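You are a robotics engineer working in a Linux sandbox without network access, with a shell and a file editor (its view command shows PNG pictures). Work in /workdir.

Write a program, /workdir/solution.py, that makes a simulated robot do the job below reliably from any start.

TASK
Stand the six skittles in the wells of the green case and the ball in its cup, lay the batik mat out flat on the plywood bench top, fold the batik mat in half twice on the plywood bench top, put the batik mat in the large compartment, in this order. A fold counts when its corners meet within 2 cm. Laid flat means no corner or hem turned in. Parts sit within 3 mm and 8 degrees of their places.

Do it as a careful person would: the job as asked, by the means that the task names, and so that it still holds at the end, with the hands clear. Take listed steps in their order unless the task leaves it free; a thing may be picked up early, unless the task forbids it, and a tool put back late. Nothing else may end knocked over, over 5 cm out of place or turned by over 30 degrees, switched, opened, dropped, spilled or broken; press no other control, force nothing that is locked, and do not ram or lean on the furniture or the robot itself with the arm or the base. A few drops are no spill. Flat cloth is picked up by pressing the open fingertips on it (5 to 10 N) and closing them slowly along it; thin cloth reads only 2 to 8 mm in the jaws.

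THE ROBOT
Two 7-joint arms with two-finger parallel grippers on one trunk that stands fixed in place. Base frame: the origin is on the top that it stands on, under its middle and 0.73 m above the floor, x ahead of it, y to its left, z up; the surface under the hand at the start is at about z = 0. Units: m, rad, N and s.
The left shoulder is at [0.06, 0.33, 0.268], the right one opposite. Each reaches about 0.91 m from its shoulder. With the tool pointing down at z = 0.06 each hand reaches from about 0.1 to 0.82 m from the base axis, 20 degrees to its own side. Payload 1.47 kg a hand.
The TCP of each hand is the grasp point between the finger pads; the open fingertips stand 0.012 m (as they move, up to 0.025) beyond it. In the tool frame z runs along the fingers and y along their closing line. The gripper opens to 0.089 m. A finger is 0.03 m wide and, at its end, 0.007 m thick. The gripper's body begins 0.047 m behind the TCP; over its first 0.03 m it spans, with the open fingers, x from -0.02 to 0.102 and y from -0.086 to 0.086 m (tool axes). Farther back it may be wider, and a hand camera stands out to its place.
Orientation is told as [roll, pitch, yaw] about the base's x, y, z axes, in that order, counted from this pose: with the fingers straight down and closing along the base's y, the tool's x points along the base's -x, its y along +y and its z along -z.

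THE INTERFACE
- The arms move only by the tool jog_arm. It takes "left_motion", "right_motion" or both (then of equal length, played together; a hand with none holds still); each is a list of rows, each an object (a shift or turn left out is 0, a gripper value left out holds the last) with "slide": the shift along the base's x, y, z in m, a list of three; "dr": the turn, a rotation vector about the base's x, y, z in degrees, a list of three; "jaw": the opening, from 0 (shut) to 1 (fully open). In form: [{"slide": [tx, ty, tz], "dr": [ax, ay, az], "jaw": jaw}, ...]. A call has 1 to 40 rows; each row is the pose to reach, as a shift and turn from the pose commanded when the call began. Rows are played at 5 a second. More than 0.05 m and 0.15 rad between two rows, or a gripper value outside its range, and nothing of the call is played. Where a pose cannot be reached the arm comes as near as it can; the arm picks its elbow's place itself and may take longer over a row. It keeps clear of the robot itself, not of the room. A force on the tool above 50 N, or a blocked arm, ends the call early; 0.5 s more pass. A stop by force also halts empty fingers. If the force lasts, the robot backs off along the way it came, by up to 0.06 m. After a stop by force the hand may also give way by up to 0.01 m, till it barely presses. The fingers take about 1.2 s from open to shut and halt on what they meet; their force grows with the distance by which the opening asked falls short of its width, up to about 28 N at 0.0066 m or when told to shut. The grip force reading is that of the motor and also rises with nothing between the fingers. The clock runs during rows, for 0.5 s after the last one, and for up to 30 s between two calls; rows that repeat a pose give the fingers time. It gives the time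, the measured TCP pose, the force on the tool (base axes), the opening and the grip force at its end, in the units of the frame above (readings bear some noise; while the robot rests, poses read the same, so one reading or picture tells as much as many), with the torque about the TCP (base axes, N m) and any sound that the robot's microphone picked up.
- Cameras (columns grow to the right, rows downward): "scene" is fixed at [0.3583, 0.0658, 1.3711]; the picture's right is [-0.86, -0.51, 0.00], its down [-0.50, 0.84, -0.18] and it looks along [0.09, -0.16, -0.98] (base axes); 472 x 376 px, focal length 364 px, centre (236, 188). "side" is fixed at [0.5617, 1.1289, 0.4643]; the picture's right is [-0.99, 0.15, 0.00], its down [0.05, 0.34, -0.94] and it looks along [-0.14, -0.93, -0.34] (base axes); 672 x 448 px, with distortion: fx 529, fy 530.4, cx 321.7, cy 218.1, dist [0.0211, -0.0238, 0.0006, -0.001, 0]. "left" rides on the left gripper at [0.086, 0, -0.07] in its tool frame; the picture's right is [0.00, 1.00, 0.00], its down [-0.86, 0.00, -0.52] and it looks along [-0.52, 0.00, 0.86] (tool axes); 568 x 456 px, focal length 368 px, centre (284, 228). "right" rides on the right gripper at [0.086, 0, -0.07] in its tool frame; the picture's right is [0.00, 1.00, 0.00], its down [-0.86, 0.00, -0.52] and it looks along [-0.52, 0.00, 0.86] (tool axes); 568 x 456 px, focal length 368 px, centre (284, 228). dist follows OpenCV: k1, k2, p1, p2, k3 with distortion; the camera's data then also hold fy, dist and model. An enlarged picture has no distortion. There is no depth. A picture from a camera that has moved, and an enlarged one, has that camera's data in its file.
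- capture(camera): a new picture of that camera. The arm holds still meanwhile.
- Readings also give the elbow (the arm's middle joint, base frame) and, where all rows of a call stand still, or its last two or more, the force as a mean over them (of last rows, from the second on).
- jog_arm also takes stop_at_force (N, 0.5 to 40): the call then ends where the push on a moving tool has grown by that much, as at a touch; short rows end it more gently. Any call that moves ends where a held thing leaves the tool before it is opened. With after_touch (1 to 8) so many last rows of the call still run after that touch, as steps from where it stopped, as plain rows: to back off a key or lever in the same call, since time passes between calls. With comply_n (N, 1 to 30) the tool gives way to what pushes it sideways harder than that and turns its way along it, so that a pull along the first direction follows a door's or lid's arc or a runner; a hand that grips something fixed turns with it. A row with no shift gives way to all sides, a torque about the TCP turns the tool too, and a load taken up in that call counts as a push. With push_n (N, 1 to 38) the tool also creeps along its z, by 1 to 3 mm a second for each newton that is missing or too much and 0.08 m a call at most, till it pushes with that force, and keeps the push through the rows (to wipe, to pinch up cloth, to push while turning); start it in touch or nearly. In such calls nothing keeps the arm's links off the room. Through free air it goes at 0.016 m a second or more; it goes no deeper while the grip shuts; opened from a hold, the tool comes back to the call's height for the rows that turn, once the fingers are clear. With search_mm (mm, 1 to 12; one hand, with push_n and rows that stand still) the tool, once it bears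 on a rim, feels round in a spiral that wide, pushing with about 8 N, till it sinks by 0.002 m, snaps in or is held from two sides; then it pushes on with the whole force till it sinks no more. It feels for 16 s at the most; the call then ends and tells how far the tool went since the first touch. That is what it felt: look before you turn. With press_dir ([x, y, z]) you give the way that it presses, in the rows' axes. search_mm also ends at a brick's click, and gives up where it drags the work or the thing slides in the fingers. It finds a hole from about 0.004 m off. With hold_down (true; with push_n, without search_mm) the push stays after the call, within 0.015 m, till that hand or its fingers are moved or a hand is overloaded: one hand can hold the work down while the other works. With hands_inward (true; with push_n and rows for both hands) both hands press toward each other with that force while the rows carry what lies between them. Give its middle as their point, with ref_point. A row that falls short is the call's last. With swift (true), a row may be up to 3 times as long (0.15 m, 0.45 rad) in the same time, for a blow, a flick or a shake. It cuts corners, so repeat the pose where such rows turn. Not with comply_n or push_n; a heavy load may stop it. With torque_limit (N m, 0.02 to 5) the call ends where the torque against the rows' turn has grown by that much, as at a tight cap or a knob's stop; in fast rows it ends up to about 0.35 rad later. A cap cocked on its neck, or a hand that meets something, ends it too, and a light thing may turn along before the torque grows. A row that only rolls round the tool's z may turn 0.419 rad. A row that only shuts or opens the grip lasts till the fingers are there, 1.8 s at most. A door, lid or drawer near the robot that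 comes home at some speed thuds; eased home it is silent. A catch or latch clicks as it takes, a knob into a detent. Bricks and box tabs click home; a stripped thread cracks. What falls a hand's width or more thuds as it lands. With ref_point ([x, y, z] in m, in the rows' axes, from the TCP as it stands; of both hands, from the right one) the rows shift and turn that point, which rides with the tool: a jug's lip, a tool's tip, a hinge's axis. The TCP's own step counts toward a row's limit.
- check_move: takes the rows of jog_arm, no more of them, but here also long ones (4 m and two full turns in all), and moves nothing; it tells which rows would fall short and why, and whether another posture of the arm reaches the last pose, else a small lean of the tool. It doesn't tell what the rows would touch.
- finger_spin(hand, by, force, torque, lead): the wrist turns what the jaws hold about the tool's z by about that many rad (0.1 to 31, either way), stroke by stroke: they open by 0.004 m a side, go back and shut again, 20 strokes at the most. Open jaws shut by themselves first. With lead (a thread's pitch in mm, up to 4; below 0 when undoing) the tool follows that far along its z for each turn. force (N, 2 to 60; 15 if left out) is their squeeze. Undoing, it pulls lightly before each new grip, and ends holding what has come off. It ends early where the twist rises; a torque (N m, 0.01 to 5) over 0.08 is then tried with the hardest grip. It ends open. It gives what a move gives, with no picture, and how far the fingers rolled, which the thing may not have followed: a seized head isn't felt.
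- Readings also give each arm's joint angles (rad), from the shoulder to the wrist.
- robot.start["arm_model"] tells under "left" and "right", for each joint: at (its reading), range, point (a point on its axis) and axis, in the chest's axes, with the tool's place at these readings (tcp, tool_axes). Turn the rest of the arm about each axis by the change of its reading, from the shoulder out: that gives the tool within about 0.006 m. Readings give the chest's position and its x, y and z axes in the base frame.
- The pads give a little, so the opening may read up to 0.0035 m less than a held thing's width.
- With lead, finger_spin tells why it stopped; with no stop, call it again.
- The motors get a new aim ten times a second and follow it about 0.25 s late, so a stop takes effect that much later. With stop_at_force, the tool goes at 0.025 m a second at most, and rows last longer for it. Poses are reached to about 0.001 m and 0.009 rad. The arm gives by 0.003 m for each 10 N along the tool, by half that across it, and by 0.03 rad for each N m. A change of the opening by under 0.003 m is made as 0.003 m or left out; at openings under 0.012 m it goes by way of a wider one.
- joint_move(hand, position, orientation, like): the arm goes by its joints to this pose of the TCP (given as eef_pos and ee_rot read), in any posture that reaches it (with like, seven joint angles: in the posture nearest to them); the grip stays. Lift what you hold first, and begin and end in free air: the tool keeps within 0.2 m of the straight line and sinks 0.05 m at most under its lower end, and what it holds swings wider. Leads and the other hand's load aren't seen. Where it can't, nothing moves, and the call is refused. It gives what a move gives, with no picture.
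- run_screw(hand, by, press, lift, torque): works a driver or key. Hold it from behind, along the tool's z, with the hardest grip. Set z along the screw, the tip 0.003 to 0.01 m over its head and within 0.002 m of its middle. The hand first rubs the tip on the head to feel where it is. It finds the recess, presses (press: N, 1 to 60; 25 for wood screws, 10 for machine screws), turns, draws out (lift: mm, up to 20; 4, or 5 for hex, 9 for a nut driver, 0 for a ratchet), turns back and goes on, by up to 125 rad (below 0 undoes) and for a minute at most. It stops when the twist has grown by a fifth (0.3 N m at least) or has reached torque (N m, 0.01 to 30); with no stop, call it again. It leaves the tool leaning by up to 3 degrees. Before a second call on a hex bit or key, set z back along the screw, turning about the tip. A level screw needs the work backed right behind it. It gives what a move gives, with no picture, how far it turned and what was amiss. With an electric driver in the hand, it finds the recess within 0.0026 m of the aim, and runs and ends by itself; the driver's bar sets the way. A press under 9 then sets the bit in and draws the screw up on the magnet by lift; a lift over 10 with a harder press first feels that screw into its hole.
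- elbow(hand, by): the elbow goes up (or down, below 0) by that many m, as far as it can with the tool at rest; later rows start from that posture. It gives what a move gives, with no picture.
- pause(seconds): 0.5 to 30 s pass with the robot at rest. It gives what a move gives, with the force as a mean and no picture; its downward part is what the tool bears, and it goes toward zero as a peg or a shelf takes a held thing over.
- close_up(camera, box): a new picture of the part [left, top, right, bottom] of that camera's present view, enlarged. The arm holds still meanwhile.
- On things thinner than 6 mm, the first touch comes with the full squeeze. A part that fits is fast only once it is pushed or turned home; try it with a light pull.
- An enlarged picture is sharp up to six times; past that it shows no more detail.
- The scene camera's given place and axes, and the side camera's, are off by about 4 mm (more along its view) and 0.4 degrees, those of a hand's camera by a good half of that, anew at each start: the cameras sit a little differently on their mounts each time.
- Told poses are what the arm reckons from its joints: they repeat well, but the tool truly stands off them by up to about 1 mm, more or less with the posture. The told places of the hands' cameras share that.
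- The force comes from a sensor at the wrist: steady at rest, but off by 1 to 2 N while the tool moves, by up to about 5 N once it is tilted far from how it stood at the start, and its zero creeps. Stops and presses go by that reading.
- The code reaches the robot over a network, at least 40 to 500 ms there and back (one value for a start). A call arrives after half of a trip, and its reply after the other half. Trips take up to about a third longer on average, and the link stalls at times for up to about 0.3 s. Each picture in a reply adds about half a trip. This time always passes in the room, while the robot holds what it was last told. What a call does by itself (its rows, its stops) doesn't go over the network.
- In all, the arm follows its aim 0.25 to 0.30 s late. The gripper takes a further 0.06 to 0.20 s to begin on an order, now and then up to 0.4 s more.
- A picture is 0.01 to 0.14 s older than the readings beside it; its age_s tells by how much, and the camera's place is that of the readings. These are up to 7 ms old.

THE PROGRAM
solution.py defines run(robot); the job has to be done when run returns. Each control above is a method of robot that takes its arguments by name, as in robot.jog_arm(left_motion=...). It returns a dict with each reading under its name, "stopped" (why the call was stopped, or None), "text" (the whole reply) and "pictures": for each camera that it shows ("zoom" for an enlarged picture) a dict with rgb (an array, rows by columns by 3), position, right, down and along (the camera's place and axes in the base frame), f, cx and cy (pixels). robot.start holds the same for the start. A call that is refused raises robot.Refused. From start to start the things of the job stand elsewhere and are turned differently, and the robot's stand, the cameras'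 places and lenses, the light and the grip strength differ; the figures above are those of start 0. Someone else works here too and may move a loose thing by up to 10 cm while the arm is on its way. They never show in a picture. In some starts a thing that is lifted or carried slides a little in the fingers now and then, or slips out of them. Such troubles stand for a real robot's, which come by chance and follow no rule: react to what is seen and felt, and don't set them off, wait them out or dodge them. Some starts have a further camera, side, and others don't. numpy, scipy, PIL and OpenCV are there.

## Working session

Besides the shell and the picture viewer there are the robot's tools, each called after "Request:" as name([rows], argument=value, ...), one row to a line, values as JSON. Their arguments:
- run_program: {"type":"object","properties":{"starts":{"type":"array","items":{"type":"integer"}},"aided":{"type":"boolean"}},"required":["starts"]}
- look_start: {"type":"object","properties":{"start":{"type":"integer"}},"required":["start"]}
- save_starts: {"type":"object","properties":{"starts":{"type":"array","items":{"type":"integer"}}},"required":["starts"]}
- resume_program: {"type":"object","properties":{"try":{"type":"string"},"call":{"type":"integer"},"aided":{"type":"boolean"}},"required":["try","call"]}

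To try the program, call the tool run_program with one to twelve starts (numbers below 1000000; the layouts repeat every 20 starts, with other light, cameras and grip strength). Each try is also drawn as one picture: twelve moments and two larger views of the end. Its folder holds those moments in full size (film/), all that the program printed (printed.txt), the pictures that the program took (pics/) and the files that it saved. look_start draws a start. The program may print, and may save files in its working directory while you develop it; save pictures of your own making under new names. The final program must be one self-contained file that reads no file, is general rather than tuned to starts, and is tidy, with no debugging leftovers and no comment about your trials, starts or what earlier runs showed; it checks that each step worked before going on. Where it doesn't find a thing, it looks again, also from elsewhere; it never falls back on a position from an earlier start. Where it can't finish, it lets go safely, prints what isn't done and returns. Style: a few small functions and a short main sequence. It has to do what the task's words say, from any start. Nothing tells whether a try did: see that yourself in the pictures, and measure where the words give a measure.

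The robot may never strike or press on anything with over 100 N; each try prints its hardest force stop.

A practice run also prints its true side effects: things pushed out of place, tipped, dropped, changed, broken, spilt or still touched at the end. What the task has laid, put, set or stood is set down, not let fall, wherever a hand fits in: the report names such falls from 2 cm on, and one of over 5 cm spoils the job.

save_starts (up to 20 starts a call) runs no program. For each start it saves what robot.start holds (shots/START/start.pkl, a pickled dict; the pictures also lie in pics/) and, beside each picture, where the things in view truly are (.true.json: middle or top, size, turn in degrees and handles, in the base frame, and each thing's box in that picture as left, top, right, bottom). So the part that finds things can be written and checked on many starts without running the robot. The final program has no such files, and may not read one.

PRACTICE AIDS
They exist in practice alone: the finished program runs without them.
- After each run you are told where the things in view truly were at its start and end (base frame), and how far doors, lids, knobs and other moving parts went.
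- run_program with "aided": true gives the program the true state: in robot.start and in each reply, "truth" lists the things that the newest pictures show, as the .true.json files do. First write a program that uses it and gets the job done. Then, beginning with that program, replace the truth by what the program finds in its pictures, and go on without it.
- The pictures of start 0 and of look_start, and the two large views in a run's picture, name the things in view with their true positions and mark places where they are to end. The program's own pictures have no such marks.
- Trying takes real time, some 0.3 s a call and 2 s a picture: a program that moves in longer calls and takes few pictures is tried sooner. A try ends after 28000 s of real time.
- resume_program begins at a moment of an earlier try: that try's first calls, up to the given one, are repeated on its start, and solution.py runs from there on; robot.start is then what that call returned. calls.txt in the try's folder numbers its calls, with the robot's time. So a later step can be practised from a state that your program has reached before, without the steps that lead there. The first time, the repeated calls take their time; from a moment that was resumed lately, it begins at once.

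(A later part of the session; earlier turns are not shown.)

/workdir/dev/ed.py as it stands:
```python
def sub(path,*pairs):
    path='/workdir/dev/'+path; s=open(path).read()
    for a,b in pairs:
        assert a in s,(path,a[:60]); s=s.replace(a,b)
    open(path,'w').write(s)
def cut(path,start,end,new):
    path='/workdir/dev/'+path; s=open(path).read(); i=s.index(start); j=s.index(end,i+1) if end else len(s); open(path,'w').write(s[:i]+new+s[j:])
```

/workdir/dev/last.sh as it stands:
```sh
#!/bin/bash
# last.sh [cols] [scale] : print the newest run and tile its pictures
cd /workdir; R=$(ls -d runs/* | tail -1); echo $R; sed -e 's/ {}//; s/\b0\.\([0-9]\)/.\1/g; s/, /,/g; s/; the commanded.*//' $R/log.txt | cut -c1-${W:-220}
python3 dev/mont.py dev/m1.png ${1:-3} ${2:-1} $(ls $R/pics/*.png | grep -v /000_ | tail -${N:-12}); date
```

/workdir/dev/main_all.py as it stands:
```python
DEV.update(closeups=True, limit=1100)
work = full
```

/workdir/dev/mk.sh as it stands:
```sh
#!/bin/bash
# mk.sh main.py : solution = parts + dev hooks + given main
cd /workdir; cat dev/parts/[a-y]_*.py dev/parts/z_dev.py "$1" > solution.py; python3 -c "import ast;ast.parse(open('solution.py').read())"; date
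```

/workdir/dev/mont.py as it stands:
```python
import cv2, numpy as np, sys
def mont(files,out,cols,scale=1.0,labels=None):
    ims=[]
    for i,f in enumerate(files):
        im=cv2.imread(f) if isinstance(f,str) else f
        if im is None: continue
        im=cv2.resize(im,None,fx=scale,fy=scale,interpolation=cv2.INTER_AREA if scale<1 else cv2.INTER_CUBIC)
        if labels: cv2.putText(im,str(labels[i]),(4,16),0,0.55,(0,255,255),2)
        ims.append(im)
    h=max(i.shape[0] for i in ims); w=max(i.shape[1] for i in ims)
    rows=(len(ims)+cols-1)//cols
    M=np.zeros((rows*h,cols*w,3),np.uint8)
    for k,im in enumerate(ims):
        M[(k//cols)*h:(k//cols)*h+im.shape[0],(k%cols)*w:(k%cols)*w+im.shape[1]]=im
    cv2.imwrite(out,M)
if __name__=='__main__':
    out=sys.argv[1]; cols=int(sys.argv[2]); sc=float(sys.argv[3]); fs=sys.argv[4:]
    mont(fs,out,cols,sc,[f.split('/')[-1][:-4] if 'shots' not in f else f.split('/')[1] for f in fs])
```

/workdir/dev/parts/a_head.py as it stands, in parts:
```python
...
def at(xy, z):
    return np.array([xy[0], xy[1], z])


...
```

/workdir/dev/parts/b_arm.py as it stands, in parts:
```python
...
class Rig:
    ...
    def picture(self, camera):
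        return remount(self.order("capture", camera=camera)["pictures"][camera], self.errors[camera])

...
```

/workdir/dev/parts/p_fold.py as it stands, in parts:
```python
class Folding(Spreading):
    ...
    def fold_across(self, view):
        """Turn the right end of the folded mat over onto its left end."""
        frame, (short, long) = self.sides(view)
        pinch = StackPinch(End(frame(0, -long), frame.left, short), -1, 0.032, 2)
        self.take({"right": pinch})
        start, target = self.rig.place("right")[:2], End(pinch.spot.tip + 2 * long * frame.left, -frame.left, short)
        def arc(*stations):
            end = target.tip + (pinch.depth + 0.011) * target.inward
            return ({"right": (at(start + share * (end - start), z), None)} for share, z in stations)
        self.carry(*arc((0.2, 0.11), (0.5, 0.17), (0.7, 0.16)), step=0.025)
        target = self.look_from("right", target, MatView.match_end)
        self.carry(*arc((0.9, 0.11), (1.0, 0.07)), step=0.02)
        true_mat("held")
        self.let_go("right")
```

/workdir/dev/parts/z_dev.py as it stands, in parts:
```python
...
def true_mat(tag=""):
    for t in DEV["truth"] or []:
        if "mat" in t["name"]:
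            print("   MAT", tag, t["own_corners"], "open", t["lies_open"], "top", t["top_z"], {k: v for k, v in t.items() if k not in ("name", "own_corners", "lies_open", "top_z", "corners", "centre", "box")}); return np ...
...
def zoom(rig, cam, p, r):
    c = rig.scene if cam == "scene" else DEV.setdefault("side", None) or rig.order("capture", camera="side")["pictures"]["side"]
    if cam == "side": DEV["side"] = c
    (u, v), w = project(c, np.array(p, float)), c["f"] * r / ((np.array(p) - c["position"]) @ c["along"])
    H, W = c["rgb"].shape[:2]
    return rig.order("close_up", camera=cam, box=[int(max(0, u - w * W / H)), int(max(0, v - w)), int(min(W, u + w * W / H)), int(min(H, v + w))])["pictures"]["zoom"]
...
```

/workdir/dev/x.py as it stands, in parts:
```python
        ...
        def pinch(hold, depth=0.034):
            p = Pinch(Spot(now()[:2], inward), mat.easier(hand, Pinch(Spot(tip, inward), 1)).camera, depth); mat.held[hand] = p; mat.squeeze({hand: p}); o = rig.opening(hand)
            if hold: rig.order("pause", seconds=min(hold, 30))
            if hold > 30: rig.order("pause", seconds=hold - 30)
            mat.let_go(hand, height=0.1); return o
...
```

```bash
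cd /workdir; N=6 W=190 dev/last.sh 3 0.9 | tail -72
```

```text
   before sides [142 406] area .489 flaws [ 1  2 11  5] 8 bare 361 true [[60,-199,1],[58,217,1],[65,212,1],[57,-200,6]] gaps [  6   9 411 412 416 417]
#6 t422.6 joint R [ .498 -.269  .189] r[   0    0 -155] F[.2,.5,.3] o40.3 c0.12 s0.6
#7 t423.6 jog_a R [ .498 -.268  .171] r[   0    0 -155] F[-.1,.1,.6] o40.3 c0.12 s0.6
#8 pic {'camera': 'right'}
   take right [ .502 -.278] -> [ .493 -.278] 115 .0 False
#9 t425.5 jog_a R [ .488 -.267  .058] r[   0    0 -156] F[.0,.3,.2] o40.3 c0.13 s0.6
#10 t427.5 jog_a R [ .489 -.268  .03 ] r[  -2    0 -155] F[.0,.3,-.2] o40.3 c0.13 s0.6
#11 t429.1 jog_a R [ .489 -.268  .025] r[  -2    0 -155] F[-2.2,.1,8.5] o40.9 c0.13 s0.6
#12 t436.8 jog_a R [ .484 -.256  .026] r[  -7    0 -155] F[-.3,-1.1,7.0] o6.5 c0.12 s0.5
#13 t437.8 jog_a R [ .483 -.256  .045] r[   0    0 -155] F[.2,.3,.0] o5.9 c0.14 s0.6
#14 t441.0 jog_a R [ .383 -.04   .16 ] r[   0    0 -155] F[-.2,.5,.2] o5.9 c0.04 s0.7
#15 pic {'camera': 'right'}
   take right [.322 .091] -> [.321 .095] -65 .0 False
#16 t442.9 jog_a R [ .365 -0.     .13 ] r[   0    0 -155] F[-.2,.6,.0] o5.9 c0.03 s0.8
#17 t444.2 elbow R [ .365 -0.     .13 ] r[   0    0 -155] F[.0,.3,.1] o5.9 c0.09 s0.5
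#18 t446.0 jog_a R [.339 .056 .069] r[   0    0 -155] F[.1,.2,.3] o5.9 c0.05 s0.5
   MAT held [[.387,.041,.042],[.38,.126,.001],[.389,.123,.001],[.393,.045,.051]] open .25 top .062
#19 t448.1 jog_a R [.339 .056 .07 ] r[   0    0 -155] F[.0,.5,.4] o41.2 c0.05 s0.5
#20 t449.7 jog_a R [.339 .056 .19 ] r[   0    0 -155] F[-.1,.6,.3] o41.2 c0.09 s0.5
#21 t452.3 joint R [ .5   -.35   .641] r[  0  63 180] F[-.2,-1.7,1.4] o41.2 c0.06 s0.7
#22 pic {'camera': 'scene'}
#23 pic {'camera': 'scene','box': [123,189,321,347]}
    area .0293 whole True [([.392,.116],-117,np.float32(.68),True),([.476,-.056],161,np.float32(.04),True),([.261,.063],-16,np.float32(.0),True),([.347,-.116],68,np.float32(.0),True)]
   MAT  [[.377,.123,.017],[.38,.126,.001],[.389,.123,.001],[.375,.13,.012]] open .26 top .022
   MAT step2 [[.377,.123,.017],[.38,.126,.001],[.389,.123,.001],[.375,.13,.012]] open .26 top .022
   step2 sides [143 203] area .247 flaws [2 2 1 8] 6 bare 313 true [[59,104,17],[63,105,1],[70,98,1],[60,111,12]] gaps [ 9  9 13 17 19 20]
   call 23
   MAT  [[.377,.123,.017],[.38,.126,.001],[.389,.123,.001],[.375,.13,.012]] open .26 top .022
#24 t456.1 joint L [.369 .004 .2  ] r[  0   0 134] F[.2,.2,-.2] o39.6 c0.21 s-.0
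#25 pic {'camera': 'left'}
#26 t459.1 joint L [.38 .48 .48] r[  0  63 180] F[-.2,-.2,-.7] o39.6 c0.04 s0.1
#27 pic {'camera': 'scene'}
#28 pic {'camera': 'scene','box': [68,166,220,287]}
   skittle [-.105 -.122] .81
   skittle [-.071 -.081] .94
   skittle [-.037 -.123] .96
   skittle [-.002 -.081] .99
   skittle [ .033 -.123] .98
   skittle [ .067 -.081] 1.0
   survey [.67  .119] 172.11406025336362 .8630745 [[-.105,-.1222],[-.0712,-.0809],[-.0367,-.1228],[-.0019,-.0808],[.0333,-.1228],[.0674,-.0808]] [ .105 -.118]
   CASE [.667,.127,.012] 172.0
   crease -1 .30485338 .7766434
   plan -1 .42 [ .4    .087 -.138  .04 ] [-64.405  -7.886  -7.886] 10 17
#29 t463.9 joint L [ .407 -.076  .19 ] r[   0    0 -154] F[.3,.4,-.3] o39.6 c0.20 s0.0
#30 t464.9 jog_a L [ .408 -.075  .17 ] r[   0    0 -154] F[.1,-.1,-.1] o39.6 c0.20 s0.0
#31 pic {'camera': 'left'}
   take left [ .413 -.088] -> [ .405 -.084] 116 .0 False
#32 t466.9 jog_a L [ .399 -.072  .058] r[   0    0 -154] F[-.1,-.3,.1] o44.8 c0.20 s0.0
#33 t468.8 jog_a L [ .4   -.073  .03 ] r[  -4   -1 -155] F[.1,.2,-.1] o44.8 c0.20 s0.0
#34 t470.3 jog_a L [ .4   -.073  .024] r[  -4    0 -155] F[-.8,.8,6.6] o45.2 c0.20 s0.0
#35 t473.5 jog_a L [ .395 -.063  .026] r[ -15    0 -155] F[1.6,-2.8,6.5] o11.5 c0.20 s-.0
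#36 t474.7 jog_a L [ .393 -.059  .041] r[   0    0 -154] F[.2,.3,.3] o11.2 c0.20 s0.0
#37 t477.4 jog_a L [.473 .076 .04 ] r[  0   0 -98] F[.3,-.3,.1] o11.2 c0.22 s-.1
   MAT staged [[.307,.155,.017],[.306,.16,.001],[.313,.165,.001],[.3,.157,.012]] open .25 top .034
#38 pic {'camera': 'scene','box': [68,166,220,286]}
   unmoved [-.193 -.027]
#39 t482.2 jog_a L [.748 .059 .05 ] r[  9  -2 -98] F[-.1,.3,-1.0] o11.2 c0.16 s-.2
#40 t484.2 jog_a L [.748 .059 .05 ] r[  9  -2 -98] F[.2,.1,-.5] o33.1 c0.16 s-.2
#41 t485.9 jog_a L [.748 .059 .189] r[ 14  -3 -98] F[.2,.4,.3] o33.1 c0.23 s-.2
#42 t490.0 joint L [.38  .481 .48 ] r[   0   63 -180] F[-.2,.0,-.6] o33.1 c0.04 s0.0
#43 pic {'camera': 'scene'}
#44 pic {'camera': 'scene','box': [64,142,247,288]}
    area .0304 whole True [([.582,.14],-51,np.float32(.54),True),([.565,-.002],45,np.float32(.02),True),([.767,-.018],130,np.float32(.0),True),([.788,.116],-152,np.float32(.0),True)]
   MAT  [[.591,.15,.018],[.572,.145,.005],[.578,.15,.005],[.574,.139,.019]] open .26 top .029
   MAT step3 [[.591,.15,.018],[.572,.145,.005],[.578,.15,.005],[.574,.139,.019]] open .26 top .029
   step3 sides [145 206] area .256 flaws [3 1 3 6] 7 bare 379 true [[79,91,18],[72,109,5],[78,104,5],[66,107,19]] gaps [ 8 15 18 18 20 24]
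   call 44
   MAT  [[.591,.15,.018],[.572,.145,.005],[.578,.15,.005],[.574,.139,.019]] open .26 top .029
#45 t494.3 joint L [.673 .062 .2  ] r[  0   0 157] F[.1,.1,.4] o33.1 c0.24 s0.0
#46 pic {'camera': 'left'}
#47 t497.6 joint L [.38 .48 .48] r[   0   63 -180] F[-.4,-.1,-.4] o33.1 c0.04 s0.1
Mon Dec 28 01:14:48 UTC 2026
```

View /workdir/dev/m1.png

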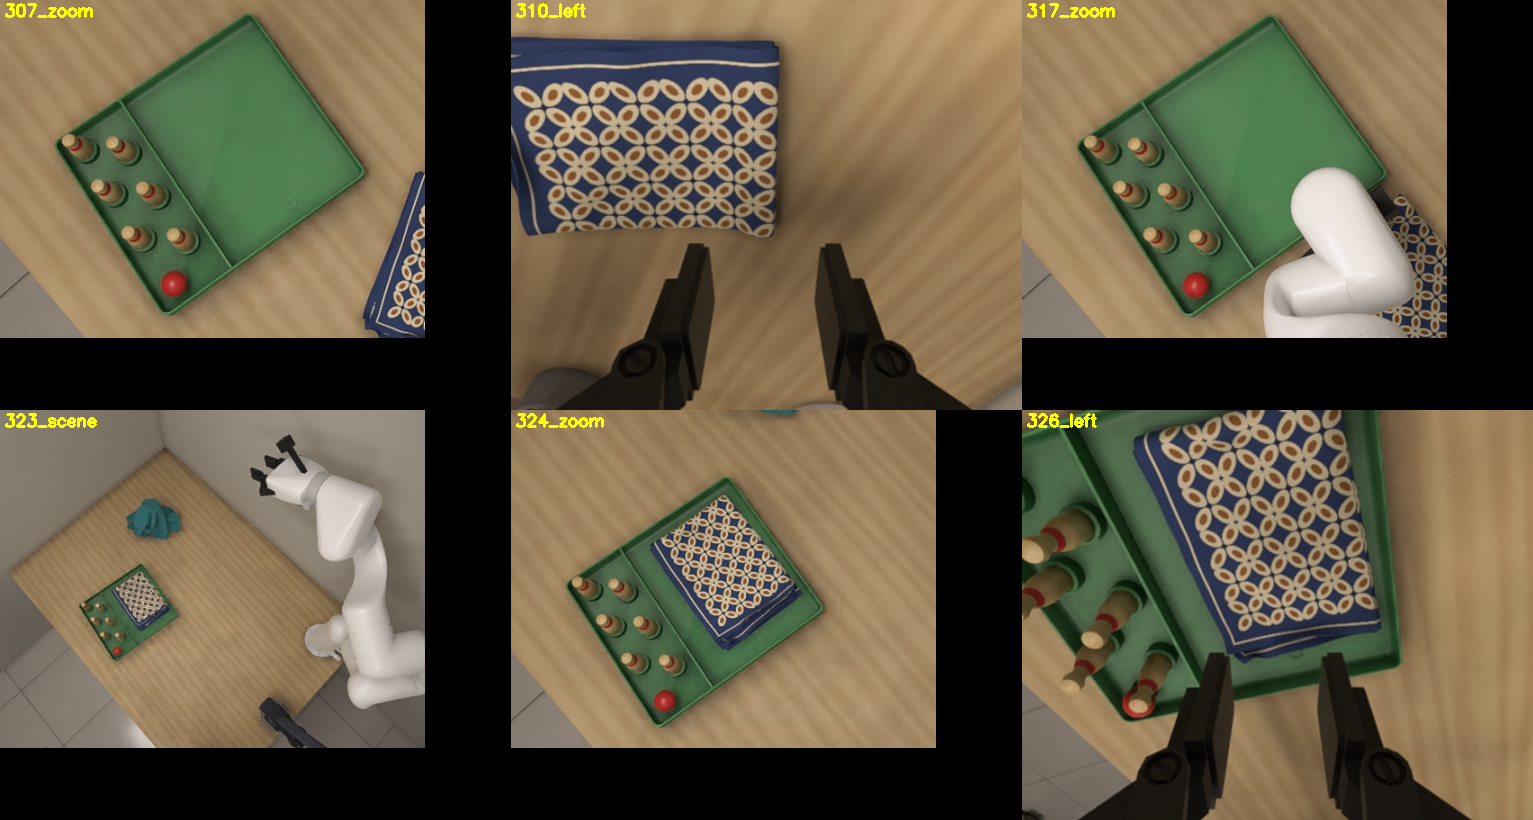

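```bash
cd /workdir/dev; cat > t.py <<'EOF'
from ed import *
sub('parts/p_fold.py',("end = target.tip + (pinch.depth + 0.011) * target.inward\n","end = target.tip + (pinch.depth + 0.011) * target.inward + 0.005 * frame.ahead\n"),
('''        true_mat("held")
''','''        zoom(self.rig, "scene", at(frame(0, 0.05), 0), 0.2); self.rig.picture("right"); true_mat("held")
'''))
EOF
python3 t.py; ./mk.sh dev/main_all.py
```

```text
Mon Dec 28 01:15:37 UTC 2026
```

Request:
run_program(starts=[32,33,34,35,36,37,38,39,40,41,43,45], aided=true)

```text
start 32: the program ran to its end; ended at 1215 s after 642 calls; force stops 0; side effects: none; picture: runs/034_start32/film.png
truly, at the start (base frame, m): green game case middle [0.732, 0.229, 0.012], turned -179.0 degrees; red ball middle [0.628, 0.177, 0.02], turned -179.0 degrees; wooden skittle middle [0.822, 0.226, 0.041], turned -179.0 degrees; wooden skittle middle [0.754, 0.219, 0.041], turned -179.0 degrees; wooden skittle middle [0.686, 0.223, 0.041], turned -179.0 degrees; wooden skittle middle [0.819, 0.136, 0.041], turned -179.0 degrees; wooden skittle middle [0.751, 0.139, 0.041], turned -179.0 degrees; wooden skittle middle [0.683, 0.133, 0.041], turned -179.0 degrees; batik mat middle [0.312, 0.123, 0.021], its own corners [[0.368, 0.044, 0.001], [0.203, 0.102, 0.001], [0.266, 0.074, 0.023], [0.36, 0.186, 0.001]], 25% lying open; plywood bench top top [0.546, -0.058, 0.0], turned -180.0 degrees; large compartment top [0.733, 0.181, 0.004], turned -179.0 degrees
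truly, at the end (base frame, m): green game case middle [0.732, 0.229, 0.012], turned -179.0 degrees; red ball middle [0.623, 0.345, 0.024], turned -167.0 degrees; wooden skittle middle [0.834, 0.353, 0.041], turned -178.0 degrees; wooden skittle middle [0.8, 0.311, 0.041], turned -168.0 degrees; wooden skittle middle [0.73, 0.309, 0.041], turned -178.0 degrees; wooden skittle middle [0.661, 0.307, 0.041], turned -179.0 degrees; wooden skittle middle [0.695, 0.352, 0.041], turned -179.0 degrees; wooden skittle middle [0.764, 0.352, 0.041], turned -179.0 degrees; batik mat middle [0.42, -0.057, 0.001], its own corners [[0.641, -0.184, 0.002], [0.46, 0.176, 0.007], [0.198, 0.071, 0.001], [0.375, -0.307, 0.001]], 100% lying open; plywood bench top top [0.546, -0.058, 0.0], turned -180.0 degrees; large compartment top [0.733, 0.181, 0.004], turned -179.0 degrees
S! S! S! S! S! S! S! S! | Not done: dev time limit.

start 33: the program ran to its end; ended at 948 s after 623 calls; force stops 1, the hardest at 50 N; side effects: none; picture: runs/034_start33/film.png
truly, at the start (base frame, m): green game case middle [0.62, 0.161, 0.012], turned 135.0 degrees; red ball middle [0.511, 0.201, 0.02], turned 135.0 degrees; wooden skittle middle [0.679, 0.094, 0.041], turned 135.0 degrees; wooden skittle middle [0.628, 0.139, 0.041], turned 135.0 degrees; wooden skittle middle [0.584, 0.191, 0.041], turned 135.0 degrees; wooden skittle middle [0.612, 0.034, 0.041], turned 135.0 degrees; wooden skittle middle [0.568, 0.086, 0.041], turned 135.0 degrees; wooden skittle middle [0.516, 0.131, 0.041], turned 135.0 degrees; batik mat middle [0.291, 0.184, 0.025], its own corners [[0.359, 0.123, 0.001], [0.198, 0.16, 0.002], [0.248, 0.12, 0.007], [0.354, 0.248, 0.001]],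 21% lying open; plywood bench top top [0.496, -0.058, 0.0], turned -180.0 degrees; large compartment top [0.585, 0.127, 0.004], turned 135.0 degrees
truly, at the end (base frame, m): green game case middle [0.621, 0.161, 0.012], turned 135.0 degrees; red ball middle [0.63, 0.32, 0.024], turned 129.0 degrees; wooden skittle middle [0.781, 0.172, 0.041], turned 135.0 degrees; wooden skittle middle [0.728, 0.167, 0.041], turned 134.0 degrees; wooden skittle middle [0.677, 0.216, 0.041], turned 134.0 degrees; wooden skittle middle [0.628, 0.267, 0.041], turned 135.0 degrees; wooden skittle middle [0.684, 0.272, 0.041], turned 133.0 degrees; wooden skittle middle [0.732, 0.22, 0.041], turned 127.0 degrees; batik mat middle [0.556, 0.128, 0.009], its own corners [[0.555, 0.015, 0.031], [0.558, 0.018, 0.035], [0.545, 0.025, 0.034], [0.555, 0.012, 0.032]], 25% lying open; plywood bench top top [0.496, -0.058, 0.0], turned -180.0 degrees; large compartment top [0.586, 0.127, 0.004], turned 135.0 degrees
S! S F12/4 G10/9 P!10/9 P!17/16 P!16/16 P!16/16 P!16/16 P!16/16 P!16/16 P!16/16 P!16/16 P!16/16 P!16/16 P!16/16 P!16/16 P!16/16 P!16/16 P!16/16 P!17/16 P!17/16 P!17/16 P!17/16 | Looking again, since the fingers came down on something. Looking again, since the fingers came down on something. Looking again, since the fingers came down on something. Looking again, since the fingers came down on something. Looking again, since the fingers came down on something. Looking again, since the fingers came down on something. Looking again, since the fingers came down on something. L

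start 34: the program ran to its end; ended at 1113 s after 549 calls; force stops 0; side effects: none; picture: runs/034_start34/film.png
truly, at the start (base frame, m): green game case middle [0.658, 0.127, 0.012], turned 77.0 degrees; red ball middle [0.633, 0.241, 0.02], turned 77.0 degrees; wooden skittle middle [0.632, 0.041, 0.041], turned 77.0 degrees; wooden skittle middle [0.643, 0.108, 0.041], turned 77.0 degrees; wooden skittle middle [0.664, 0.173, 0.041], turned 77.0 degrees; wooden skittle middle [0.546, 0.066, 0.041], turned 77.0 degrees; wooden skittle middle [0.566, 0.131, 0.041], turned 77.0 degrees; wooden skittle middle [0.577, 0.199, 0.041], turned 77.0 degrees; batik mat middle [0.33, 0.1, 0.02], its own corners [[0.382, 0.012, 0.001], [0.222, 0.072, 0.007], [0.205, 0.085, 0.027], [0.413, 0.149, 0.001]], 29% lying open; plywood bench top top [0.546, -0.058, 0.0], turned -180.0 degrees; large compartment top [0.611, 0.138, 0.004], turned 77.0 degrees
truly, at the end (base frame, m): green game case middle [0.658, 0.127, 0.012], turned 77.0 degrees; red ball middle [0.797, 0.204, 0.024], turned 83.0 degrees; wooden skittle middle [0.752, -0.002, 0.041], turned 77.0 degrees; wooden skittle middle [0.72, 0.041, 0.041], turned 77.0 degrees; wooden skittle middle [0.736, 0.108, 0.041], turned 77.0 degrees; wooden skittle middle [0.752, 0.177, 0.041], turned 76.0 degrees; wooden skittle middle [0.785, 0.133, 0.041], turned 76.0 degrees; wooden skittle middle [0.769, 0.065, 0.041], turned 77.0 degrees; batik mat middle [0.399, -0.076, 0.004], its own corners [[0.612, -0.184, 0.004], [0.431, 0.157, 0.011], [0.172, 0.029, 0.003], [0.395, -0.264, 0.001]], 87% lying open; plywood bench top top [0.546, -0.058, 0.0], turned -180.0 degrees; large compartment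 top [0.611, 0.138, 0.004], turned 77.0 degrees
S! S! S! S! S! S! S! S! | Not done: dev time limit.

start 35: the program ran to its end; ended at 778 s after 492 calls; force stops 0; side effects: none; picture: runs/034_start35/film.png
truly, at the start (base frame, m): green game case middle [0.739, 0.152, 0.012], turned 3.0 degrees; red ball middle [0.842, 0.207, 0.02], turned 3.0 degrees; wooden skittle middle [0.649, 0.153, 0.041], turned 3.0 degrees; wooden skittle middle [0.717, 0.161, 0.041], turned 3.0 degrees; wooden skittle middle [0.785, 0.159, 0.041], turned 3.0 degrees; wooden skittle middle [0.65, 0.243, 0.041], turned 3.0 degrees; wooden skittle middle [0.718, 0.241, 0.041], turned 3.0 degrees; wooden skittle middle [0.786, 0.249, 0.041], turned 3.0 degrees; batik mat middle [0.35, 0.105, 0.021], its own corners [[0.367, 0.006, 0.001], [0.238, 0.117, 0.002], [0.309, 0.102, 0.033], [0.445, 0.123, 0.001]], 23% lying open; plywood bench top top [0.546, -0.058, 0.0], turned -180.0 degrees; large compartment top [0.737, 0.201, 0.004], turned 3.0 degrees
truly, at the end (base frame, m): green game case middle [0.739, 0.152, 0.012], turned 3.0 degrees; red ball middle [0.851, 0.039, 0.024], turned 17.0 degrees; wooden skittle middle [0.64, 0.026, 0.041], turned 2.0 degrees; wooden skittle middle [0.673, 0.069, 0.041], turned 2.0 degrees; wooden skittle middle [0.743, 0.072, 0.041], turned 2.0 degrees; wooden skittle middle [0.813, 0.075, 0.041], turned 2.0 degrees; wooden skittle middle [0.779, 0.032, 0.041], turned 2.0 degrees; wooden skittle middle [0.709, 0.029, 0.041], turned 3.0 degrees; batik mat middle [0.771, 0.201, 0.009], its own corners [[0.672, 0.257, 0.025], [0.671, 0.253, 0.014], [0.661, 0.257, 0.005], [0.682, 0.258, 0.022]], 25% lying open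; plywood bench top top [0.546, -0.058, 0.0], turned -180.0 degrees; large compartment top [0.737, 0.201, 0.004], turned 3.0 degrees
S! S F11/9 G24/8 P!27/21 P!27/21 P!27/21 P!27/21 P!27/21 P!27/21 P!27/21 P!27/21 P!27/21 P!27/21 P!27/21 P!27/21 P!27/21 P!27/21 P!27/21 P!27/21 P!27/21 P!27/21 P!27/21 P!27/21 | Looking again, since there is no way to slide the mat into the case. Looking again, since there is no way to slide the mat into the case. Looking again, since there is no way to slide the mat into the case. Looking again, since there is no way to slide the mat into the case. Looking again, since there is no way to slide the mat into the case. Looking again, since there is no way to slide the mat i

start 36: the program ran to its end; ended at 542 s after 319 calls; force stops 0; side effects: none; picture: runs/034_start36/film.png
truly, at the start (base frame, m): green game case middle [0.733, 0.18, 0.012], turned 58.0 degrees; red ball middle [0.746, 0.295, 0.02], turned 58.0 degrees; wooden skittle middle [0.682, 0.106, 0.041], turned 58.0 degrees; wooden skittle middle [0.713, 0.166, 0.041], turned 58.0 degrees; wooden skittle middle [0.753, 0.222, 0.041], turned 58.0 degrees; wooden skittle middle [0.608, 0.157, 0.041], turned 58.0 degrees; wooden skittle middle [0.648, 0.213, 0.041], turned 58.0 degrees; wooden skittle middle [0.679, 0.273, 0.041], turned 58.0 degrees; batik mat middle [0.419, 0.215, 0.023], its own corners [[0.465, 0.133, 0.001], [0.317, 0.208, 0.001], [0.363, 0.159, 0.018], [0.489, 0.274, 0.001]], 21% lying open; plywood bench top top [0.546, -0.058, 0.0], turned -180.0 degrees; large compartment top [0.692, 0.205, 0.004], turned 58.0 degrees
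truly, at the end (base frame, m): green game case middle [0.733, 0.18, 0.012], turned 58.0 degrees; red ball middle [0.89, 0.209, 0.024], turned -56.0 degrees; wooden skittle middle [0.782, 0.026, 0.041], turned 58.0 degrees; wooden skittle middle [0.765, 0.078, 0.041], turned 58.0 degrees; wooden skittle middle [0.801, 0.137, 0.041], turned 58.0 degrees; wooden skittle middle [0.838, 0.198, 0.041], turned 59.0 degrees; wooden skittle middle [0.855, 0.145, 0.041], turned 59.0 degrees; wooden skittle middle [0.818, 0.086, 0.041], turned 58.0 degrees; batik mat middle [0.686, 0.208, 0.008], its own corners [[0.578, 0.162, 0.007], [0.581, 0.152, 0.007], [0.582, 0.17, 0.017], [0.576, 0.153, 0.005]], 26% lying open; plywood bench top top [0.546, -0.058, 0.0], turned -180.0 degrees; large compartment top [0.692, 0.205, 0.004], turned 58.0 degrees
S! S F15/13 G23/19 P22/18 | Done: the skittles, the ball and the folded mat are in the case.

start 37: the program ran to its end; ended at 655 s after 322 calls; force stops 0; side effects: none; picture: runs/034_start37/film.png
truly, at the start (base frame, m): green game case middle [0.738, 0.163, 0.012], turned 5.0 degrees; red ball middle [0.839, 0.221, 0.02], turned 5.0 degrees; wooden skittle middle [0.648, 0.16, 0.041], turned 5.0 degrees; wooden skittle middle [0.715, 0.171, 0.041], turned 5.0 degrees; wooden skittle middle [0.783, 0.171, 0.041], turned 5.0 degrees; wooden skittle middle [0.646, 0.251, 0.041], turned 5.0 degrees; wooden skittle middle [0.714, 0.251, 0.041], turned 5.0 degrees; wooden skittle middle [0.781, 0.262, 0.041], turned 5.0 degrees; batik mat middle [0.315, 0.153, 0.022], its own corners [[0.403, 0.094, 0.001], [0.245, 0.078, 0.02], [0.287, 0.129, 0.07], [0.408, 0.211, 0.014]], 26% lying open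; plywood bench top top [0.546, -0.058, 0.0], turned -180.0 degrees; large compartment top [0.734, 0.211, 0.004], turned 5.0 degrees
truly, at the end (base frame, m): green game case middle [0.738, 0.163, 0.012], turned 5.0 degrees; red ball middle [0.854, 0.054, 0.024], turned 12.0 degrees; wooden skittle middle [0.644, 0.033, 0.041], turned 5.0 degrees; wooden skittle middle [0.675, 0.078, 0.041], turned 4.0 degrees; wooden skittle middle [0.744, 0.083, 0.041], turned 5.0 degrees; wooden skittle middle [0.815, 0.089, 0.041], turned 5.0 degrees; wooden skittle middle [0.784, 0.044, 0.041], turned 5.0 degrees; wooden skittle middle [0.713, 0.038, 0.041], turned 5.0 degrees; batik mat middle [0.743, 0.209, 0.008], its own corners [[0.633, 0.26, 0.007], [0.635, 0.261, 0.017], [0.651, 0.281, 0.015], [0.634, 0.259, 0.005]], 27% lying open; plywood bench top top [0.546, -0.058, 0.0], turned -180.0 degrees; large compartment top [0.734, 0.211, 0.004], turned 5.0 degrees
S F11/11 G18/13 P30/28 | Done: the skittles, the ball and the folded mat are in the case.

start 38: the program ran to its end; ended at 1129 s after 558 calls; force stops 0; side effects: none; picture: runs/034_start38/film.png
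truly, at the start (base frame, m): green game case middle [0.695, 0.176, 0.012], turned 118.0 degrees; red ball middle [0.602, 0.245, 0.02], turned 118.0 degrees; wooden skittle middle [0.733, 0.094, 0.041], turned 118.0 degrees; wooden skittle middle [0.696, 0.152, 0.041], turned 118.0 degrees; wooden skittle middle [0.669, 0.214, 0.041], turned 118.0 degrees; wooden skittle middle [0.651, 0.056, 0.041], turned 118.0 degrees; wooden skittle middle [0.624, 0.119, 0.041], turned 118.0 degrees; wooden skittle middle [0.587, 0.176, 0.041], turned 118.0 degrees; batik mat middle [0.365, 0.183, 0.025], its own corners [[0.421, 0.109, 0.001], [0.265, 0.171, 0.001], [0.332, 0.139, 0.013], [0.448, 0.226, 0.008]], 18% lying open; plywood bench top top [0.546, -0.058, 0.0], turned -180.0 degrees; large compartment top [0.652, 0.153, 0.004], turned 118.0 degrees
truly, at the end (base frame, m): green game case middle [0.695, 0.176, 0.012], turned 118.0 degrees; red ball middle [0.749, 0.326, 0.024], turned 114.0 degrees; wooden skittle middle [0.852, 0.14, 0.041], turned 119.0 degrees; wooden skittle middle [0.797, 0.152, 0.041], turned 118.0 degrees; wooden skittle middle [0.765, 0.214, 0.041], turned 118.0 degrees; wooden skittle middle [0.733, 0.275, 0.041], turned 118.0 degrees; wooden skittle middle [0.786, 0.264, 0.041], turned 118.0 degrees; wooden skittle middle [0.819, 0.203, 0.041], turned 118.0 degrees; batik mat middle [0.346, -0.113, 0.004], its own corners [[0.391, -0.358, 0.027], [0.391, -0.008, 0.001], [0.221, 0.069, 0.041], [0.5, -0.13, 0.001]], 58% lying open; plywood bench top top [0.546, -0.058, 0.0], turned -180.0 degrees; large compartment top [0.652, 0.153, 0.004], turned 118.0 degrees
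S! S! S! S! | Looking again, since no edge of the mat could be found. Looking again, since no edge of the mat could be found. Not done: dev time limit.

start 39: the program ran to its end; ended at 705 s after 438 calls; force stops 0; side effects: none; picture: runs/034_start39/film.png
truly, at the start (base frame, m): green game case middle [0.66, 0.146, 0.012], turned 166.0 degrees; red ball middle [0.546, 0.122, 0.02], turned 166.0 degrees; wooden skittle middle [0.746, 0.12, 0.041], turned 166.0 degrees; wooden skittle middle [0.679, 0.131, 0.041], turned 166.0 degrees; wooden skittle middle [0.614, 0.152, 0.041], turned 166.0 degrees; wooden skittle middle [0.72, 0.034, 0.041], turned 166.0 degrees; wooden skittle middle [0.655, 0.055, 0.041], turned 166.0 degrees; wooden skittle middle [0.588, 0.066, 0.041], turned 166.0 degrees; batik mat middle [0.325, 0.166, 0.021], its own corners [[0.402, 0.102, 0.001], [0.235, 0.114, 0.012], [0.305, 0.124, 0.04], [0.387, 0.237, 0.007]], 24% lying open; plywood bench top top [0.546, -0.058, 0.0], turned -180.0 degrees; large compartment top [0.649, 0.099, 0.004], turned 166.0 degrees
truly, at the end (base frame, m): green game case middle [0.66, 0.146, 0.012], turned 166.0 degrees; red ball middle [0.584, 0.286, 0.024], turned 176.0 degrees; wooden skittle middle [0.791, 0.241, 0.041], turned 166.0 degrees; wooden skittle middle [0.748, 0.207, 0.041], turned 166.0 degrees; wooden skittle middle [0.68, 0.223, 0.041], turned 166.0 degrees; wooden skittle middle [0.611, 0.24, 0.041], turned 167.0 degrees; wooden skittle middle [0.655, 0.272, 0.041], turned 167.0 degrees; wooden skittle middle [0.723, 0.256, 0.041], turned 166.0 degrees; batik mat middle [0.677, 0.087, 0.01], its own corners [[0.601, 0.179, 0.006], [0.6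, 0.176, 0.02], [0.606, 0.167, 0.013], [0.593, 0.176, 0.005]], 25% lying open; plywood bench top top [0.546, -0.058, 0.0], turned -180.0 degrees; large compartment top [0.649, 0.099, 0.004], turned 166.0 degrees
S F7/7 G21/16 P!18/16 P!18/16 P!18/16 P!18/16 P!18/16 P!18/16 P!18/16 P!18/16 P!18/16 P!18/16 P!18/16 P!18/16 P!18/16 P!18/16 P!18/16 P!18/16 P!18/16 P!18/16 P!18/16 P!18/16 P!18/16 | Looking again, since there is no way to slide the mat into the case. Looking again, since there is no way to slide the mat into the case. Looking again, since there is no way to slide the mat into the case. Looking again, since there is no way to slide the mat into the case. Looking again, since there is no way to slide the mat into the case. Looking again, since there is no way to slide the mat i

start 40: the program ran to its end; ended at 586 s after 292 calls; force stops 0; side effects: none; picture: runs/034_start40/film.png
truly, at the start (base frame, m): green game case middle [0.752, 0.179, 0.012], turned 23.0 degrees; red ball middle [0.829, 0.266, 0.02], turned 23.0 degrees; wooden skittle middle [0.667, 0.149, 0.041], turned 23.0 degrees; wooden skittle middle [0.727, 0.18, 0.041], turned 23.0 degrees; wooden skittle middle [0.792, 0.201, 0.041], turned 23.0 degrees; wooden skittle middle [0.636, 0.234, 0.041], turned 23.0 degrees; wooden skittle middle [0.701, 0.255, 0.041], turned 23.0 degrees; wooden skittle middle [0.762, 0.286, 0.041], turned 23.0 degrees; batik mat middle [0.32, 0.183, 0.023], its own corners [[0.356, 0.086, 0.001], [0.202, 0.17, 0.005], [0.237, 0.152, 0.013], [0.426, 0.185, 0.001]], 24% lying open; plywood bench top top [0.546, -0.058, 0.0], turned -180.0 degrees; large compartment top [0.733, 0.224, 0.004], turned 23.0 degrees
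truly, at the end (base frame, m): green game case middle [0.752, 0.179, 0.012], turned 23.0 degrees; red ball middle [0.896, 0.112, 0.024], turned 16.0 degrees; wooden skittle middle [0.702, 0.027, 0.041], turned 22.0 degrees; wooden skittle middle [0.717, 0.079, 0.041], turned 23.0 degrees; wooden skittle middle [0.783, 0.105, 0.041], turned 23.0 degrees; wooden skittle middle [0.847, 0.132, 0.041], turned 23.0 degrees; wooden skittle middle [0.831, 0.08, 0.041], turned 24.0 degrees; wooden skittle middle [0.766, 0.052, 0.041], turned 23.0 degrees; batik mat middle [0.736, 0.225, 0.008], its own corners [[0.62, 0.241, 0.007], [0.624, 0.24, 0.016], [0.627, 0.257, 0.015], [0.616, 0.241, 0.005]], 27% lying open; plywood bench top top [0.546, -0.058, 0.0], turned -180.0 degrees; large compartment top [0.733, 0.224, 0.004], turned 23.0 degrees
S F13/13 G16/10 P22/19 | Done: the skittles, the ball and the folded mat are in the case.

start 41: the program ran to its end; ended at 492 s after 298 calls; force stops 0; side effects: none; picture: runs/034_start41/film.png
truly, at the start (base frame, m): green game case middle [0.67, 0.118, 0.012], turned -121.0 degrees; red ball middle [0.659, 0.002, 0.02], turned -121.0 degrees; wooden skittle middle [0.72, 0.193, 0.041], turned -121.0 degrees; wooden skittle middle [0.69, 0.132, 0.041], turned -121.0 degrees; wooden skittle middle [0.651, 0.076, 0.041], turned -121.0 degrees; wooden skittle middle [0.795, 0.142, 0.041], turned -121.0 degrees; wooden skittle middle [0.756, 0.087, 0.041], turned -121.0 degrees; wooden skittle middle [0.725, 0.026, 0.041], turned -121.0 degrees; batik mat middle [0.402, 0.193, 0.02], its own corners [[0.423, 0.097, 0.001], [0.299, 0.166, 0.007], [0.272, 0.288, 0.001], [0.489, 0.213, 0.003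]], 28% lying open; plywood bench top top [0.546, -0.058, 0.0], turned -180.0 degrees; large compartment top [0.712, 0.093, 0.004], turned -121.0 degrees
truly, at the end (base frame, m): green game case middle [0.67, 0.118, 0.012], turned -121.0 degrees; red ball middle [0.514, 0.087, 0.024], turned 73.0 degrees; wooden skittle middle [0.619, 0.271, 0.041], turned -120.0 degrees; wooden skittle middle [0.638, 0.22, 0.041], turned -122.0 degrees; wooden skittle middle [0.602, 0.16, 0.041], turned -121.0 degrees; wooden skittle middle [0.564, 0.099, 0.041], turned -121.0 degrees; wooden skittle middle [0.547, 0.149, 0.041], turned -122.0 degrees; wooden skittle middle [0.583, 0.211, 0.041], turned -121.0 degrees; batik mat middle [0.709, 0.091, 0.009], its own corners [[0.601, 0.032, 0.006], [0.643, 0.023, 0.009], [0.602, 0.054, 0.011], [0.604, 0.032, 0.005]], 26% lying open; plywood bench top top [0.546, -0.058, 0.0], turned -180.0 degrees; large compartment top [0.712, 0.093, 0.004], turned -121.0 degrees
S F13/10 G40/40 P51/51 | Done: the skittles, the ball and the folded mat are in the case.

start 43: the program ran to its end; ended at 543 s after 291 calls; force stops 0; side effects: none; picture: runs/034_start43/film.png
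truly, at the start (base frame, m): green game case middle [0.736, 0.163, 0.012], turned 98.0 degrees; red ball middle [0.673, 0.261, 0.02], turned 98.0 degrees; wooden skittle middle [0.743, 0.073, 0.041], turned 98.0 degrees; wooden skittle middle [0.729, 0.14, 0.041], turned 98.0 degrees; wooden skittle middle [0.725, 0.208, 0.041], turned 98.0 degrees; wooden skittle middle [0.653, 0.067, 0.041], turned 98.0 degrees; wooden skittle middle [0.649, 0.135, 0.041], turned 98.0 degrees; wooden skittle middle [0.635, 0.201, 0.041], turned 98.0 degrees; batik mat middle [0.325, 0.119, 0.024], its own corners [[0.391, 0.056, 0.001], [0.235, 0.086, 0.001], [0.296, 0.063, 0.032], [0.433, 0.178, 0.001]], 22% lying open; plywood bench top top [0.546, -0.058, 0.0], turned -180.0 degrees; large compartment top [0.688, 0.157, 0.004], turned 98.0 degrees
truly, at the end (base frame, m): green game case middle [0.736, 0.163, 0.012], turned 98.0 degrees; red ball middle [0.839, 0.285, 0.024], turned 100.0 degrees; wooden skittle middle [0.871, 0.075, 0.041], turned 97.0 degrees; wooden skittle middle [0.824, 0.104, 0.041], turned 97.0 degrees; wooden skittle middle [0.815, 0.174, 0.041], turned 97.0 degrees; wooden skittle middle [0.806, 0.243, 0.041], turned 98.0 degrees; wooden skittle middle [0.853, 0.214, 0.041], turned 98.0 degrees; wooden skittle middle [0.862, 0.145, 0.041], turned 97.0 degrees; batik mat middle [0.675, 0.156, 0.009], its own corners [[0.61, 0.052, 0.021], [0.607, 0.062, 0.014], [0.605, 0.051, 0.005], [0.684, 0.131, 0.01]], 25% lying open; plywood bench top top [0.546, -0.058, 0.0], turned -180.0 degrees; large compartment top [0.688, 0.157, 0.004], turned 98.0 degrees
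S F17/14 G100/100 P113/112 | Done: the skittles, the ball and the folded mat are in the case.

start 45: the program ran to its end; ended at 617 s after 333 calls; force stops 0; side effects: none; picture: runs/034_start45/film.png
truly, at the start (base frame, m): green game case middle [0.713, 0.185, 0.012], turned -62.0 degrees; red ball middle [0.806, 0.115, 0.02], turned -62.0 degrees; wooden skittle middle [0.675, 0.267, 0.041], turned -62.0 degrees; wooden skittle middle [0.712, 0.209, 0.041], turned -62.0 degrees; wooden skittle middle [0.739, 0.147, 0.041], turned -62.0 degrees; wooden skittle middle [0.757, 0.304, 0.041], turned -62.0 degrees; wooden skittle middle [0.785, 0.242, 0.041], turned -62.0 degrees; wooden skittle middle [0.821, 0.184, 0.041], turned -62.0 degrees; batik mat middle [0.378, 0.125, 0.019], its own corners [[0.401, 0.021, 0.001], [0.266, 0.122, 0.002], [0.347, 0.109, 0.033], [0.472, 0.089, 0.001]], 27% lying open; plywood bench top top [0.546, -0.058, 0.0], turned -180.0 degrees; large compartment top [0.756, 0.208, 0.004], turned -62.0 degrees
truly, at the end (base frame, m): green game case middle [0.713, 0.185, 0.012], turned -62.0 degrees; red ball middle [0.659, 0.035, 0.024], turned -77.0 degrees; wooden skittle middle [0.556, 0.221, 0.041], turned -62.0 degrees; wooden skittle middle [0.609, 0.21, 0.041], turned -62.0 degrees; wooden skittle middle [0.642, 0.148, 0.041], turned -62.0 degrees; wooden skittle middle [0.675, 0.086, 0.041], turned -62.0 degrees; wooden skittle middle [0.621, 0.097, 0.041], turned -62.0 degrees; wooden skittle middle [0.589, 0.159, 0.041], turned -62.0 degrees; batik mat middle [0.749, 0.213, 0.009], its own corners [[0.739, 0.09, 0.005], [0.7, 0.176, 0.012], [0.738, 0.084, 0.008], [0.736, 0.095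, 0.009]], 26% lying open; plywood bench top top [0.546, -0.058, 0.0], turned -180.0 degrees; large compartment top [0.756, 0.208, 0.004], turned -62.0 degrees
S F13/11 G89/88 P100/100 | Done: the skittles, the ball and the folded mat are in the case.
```

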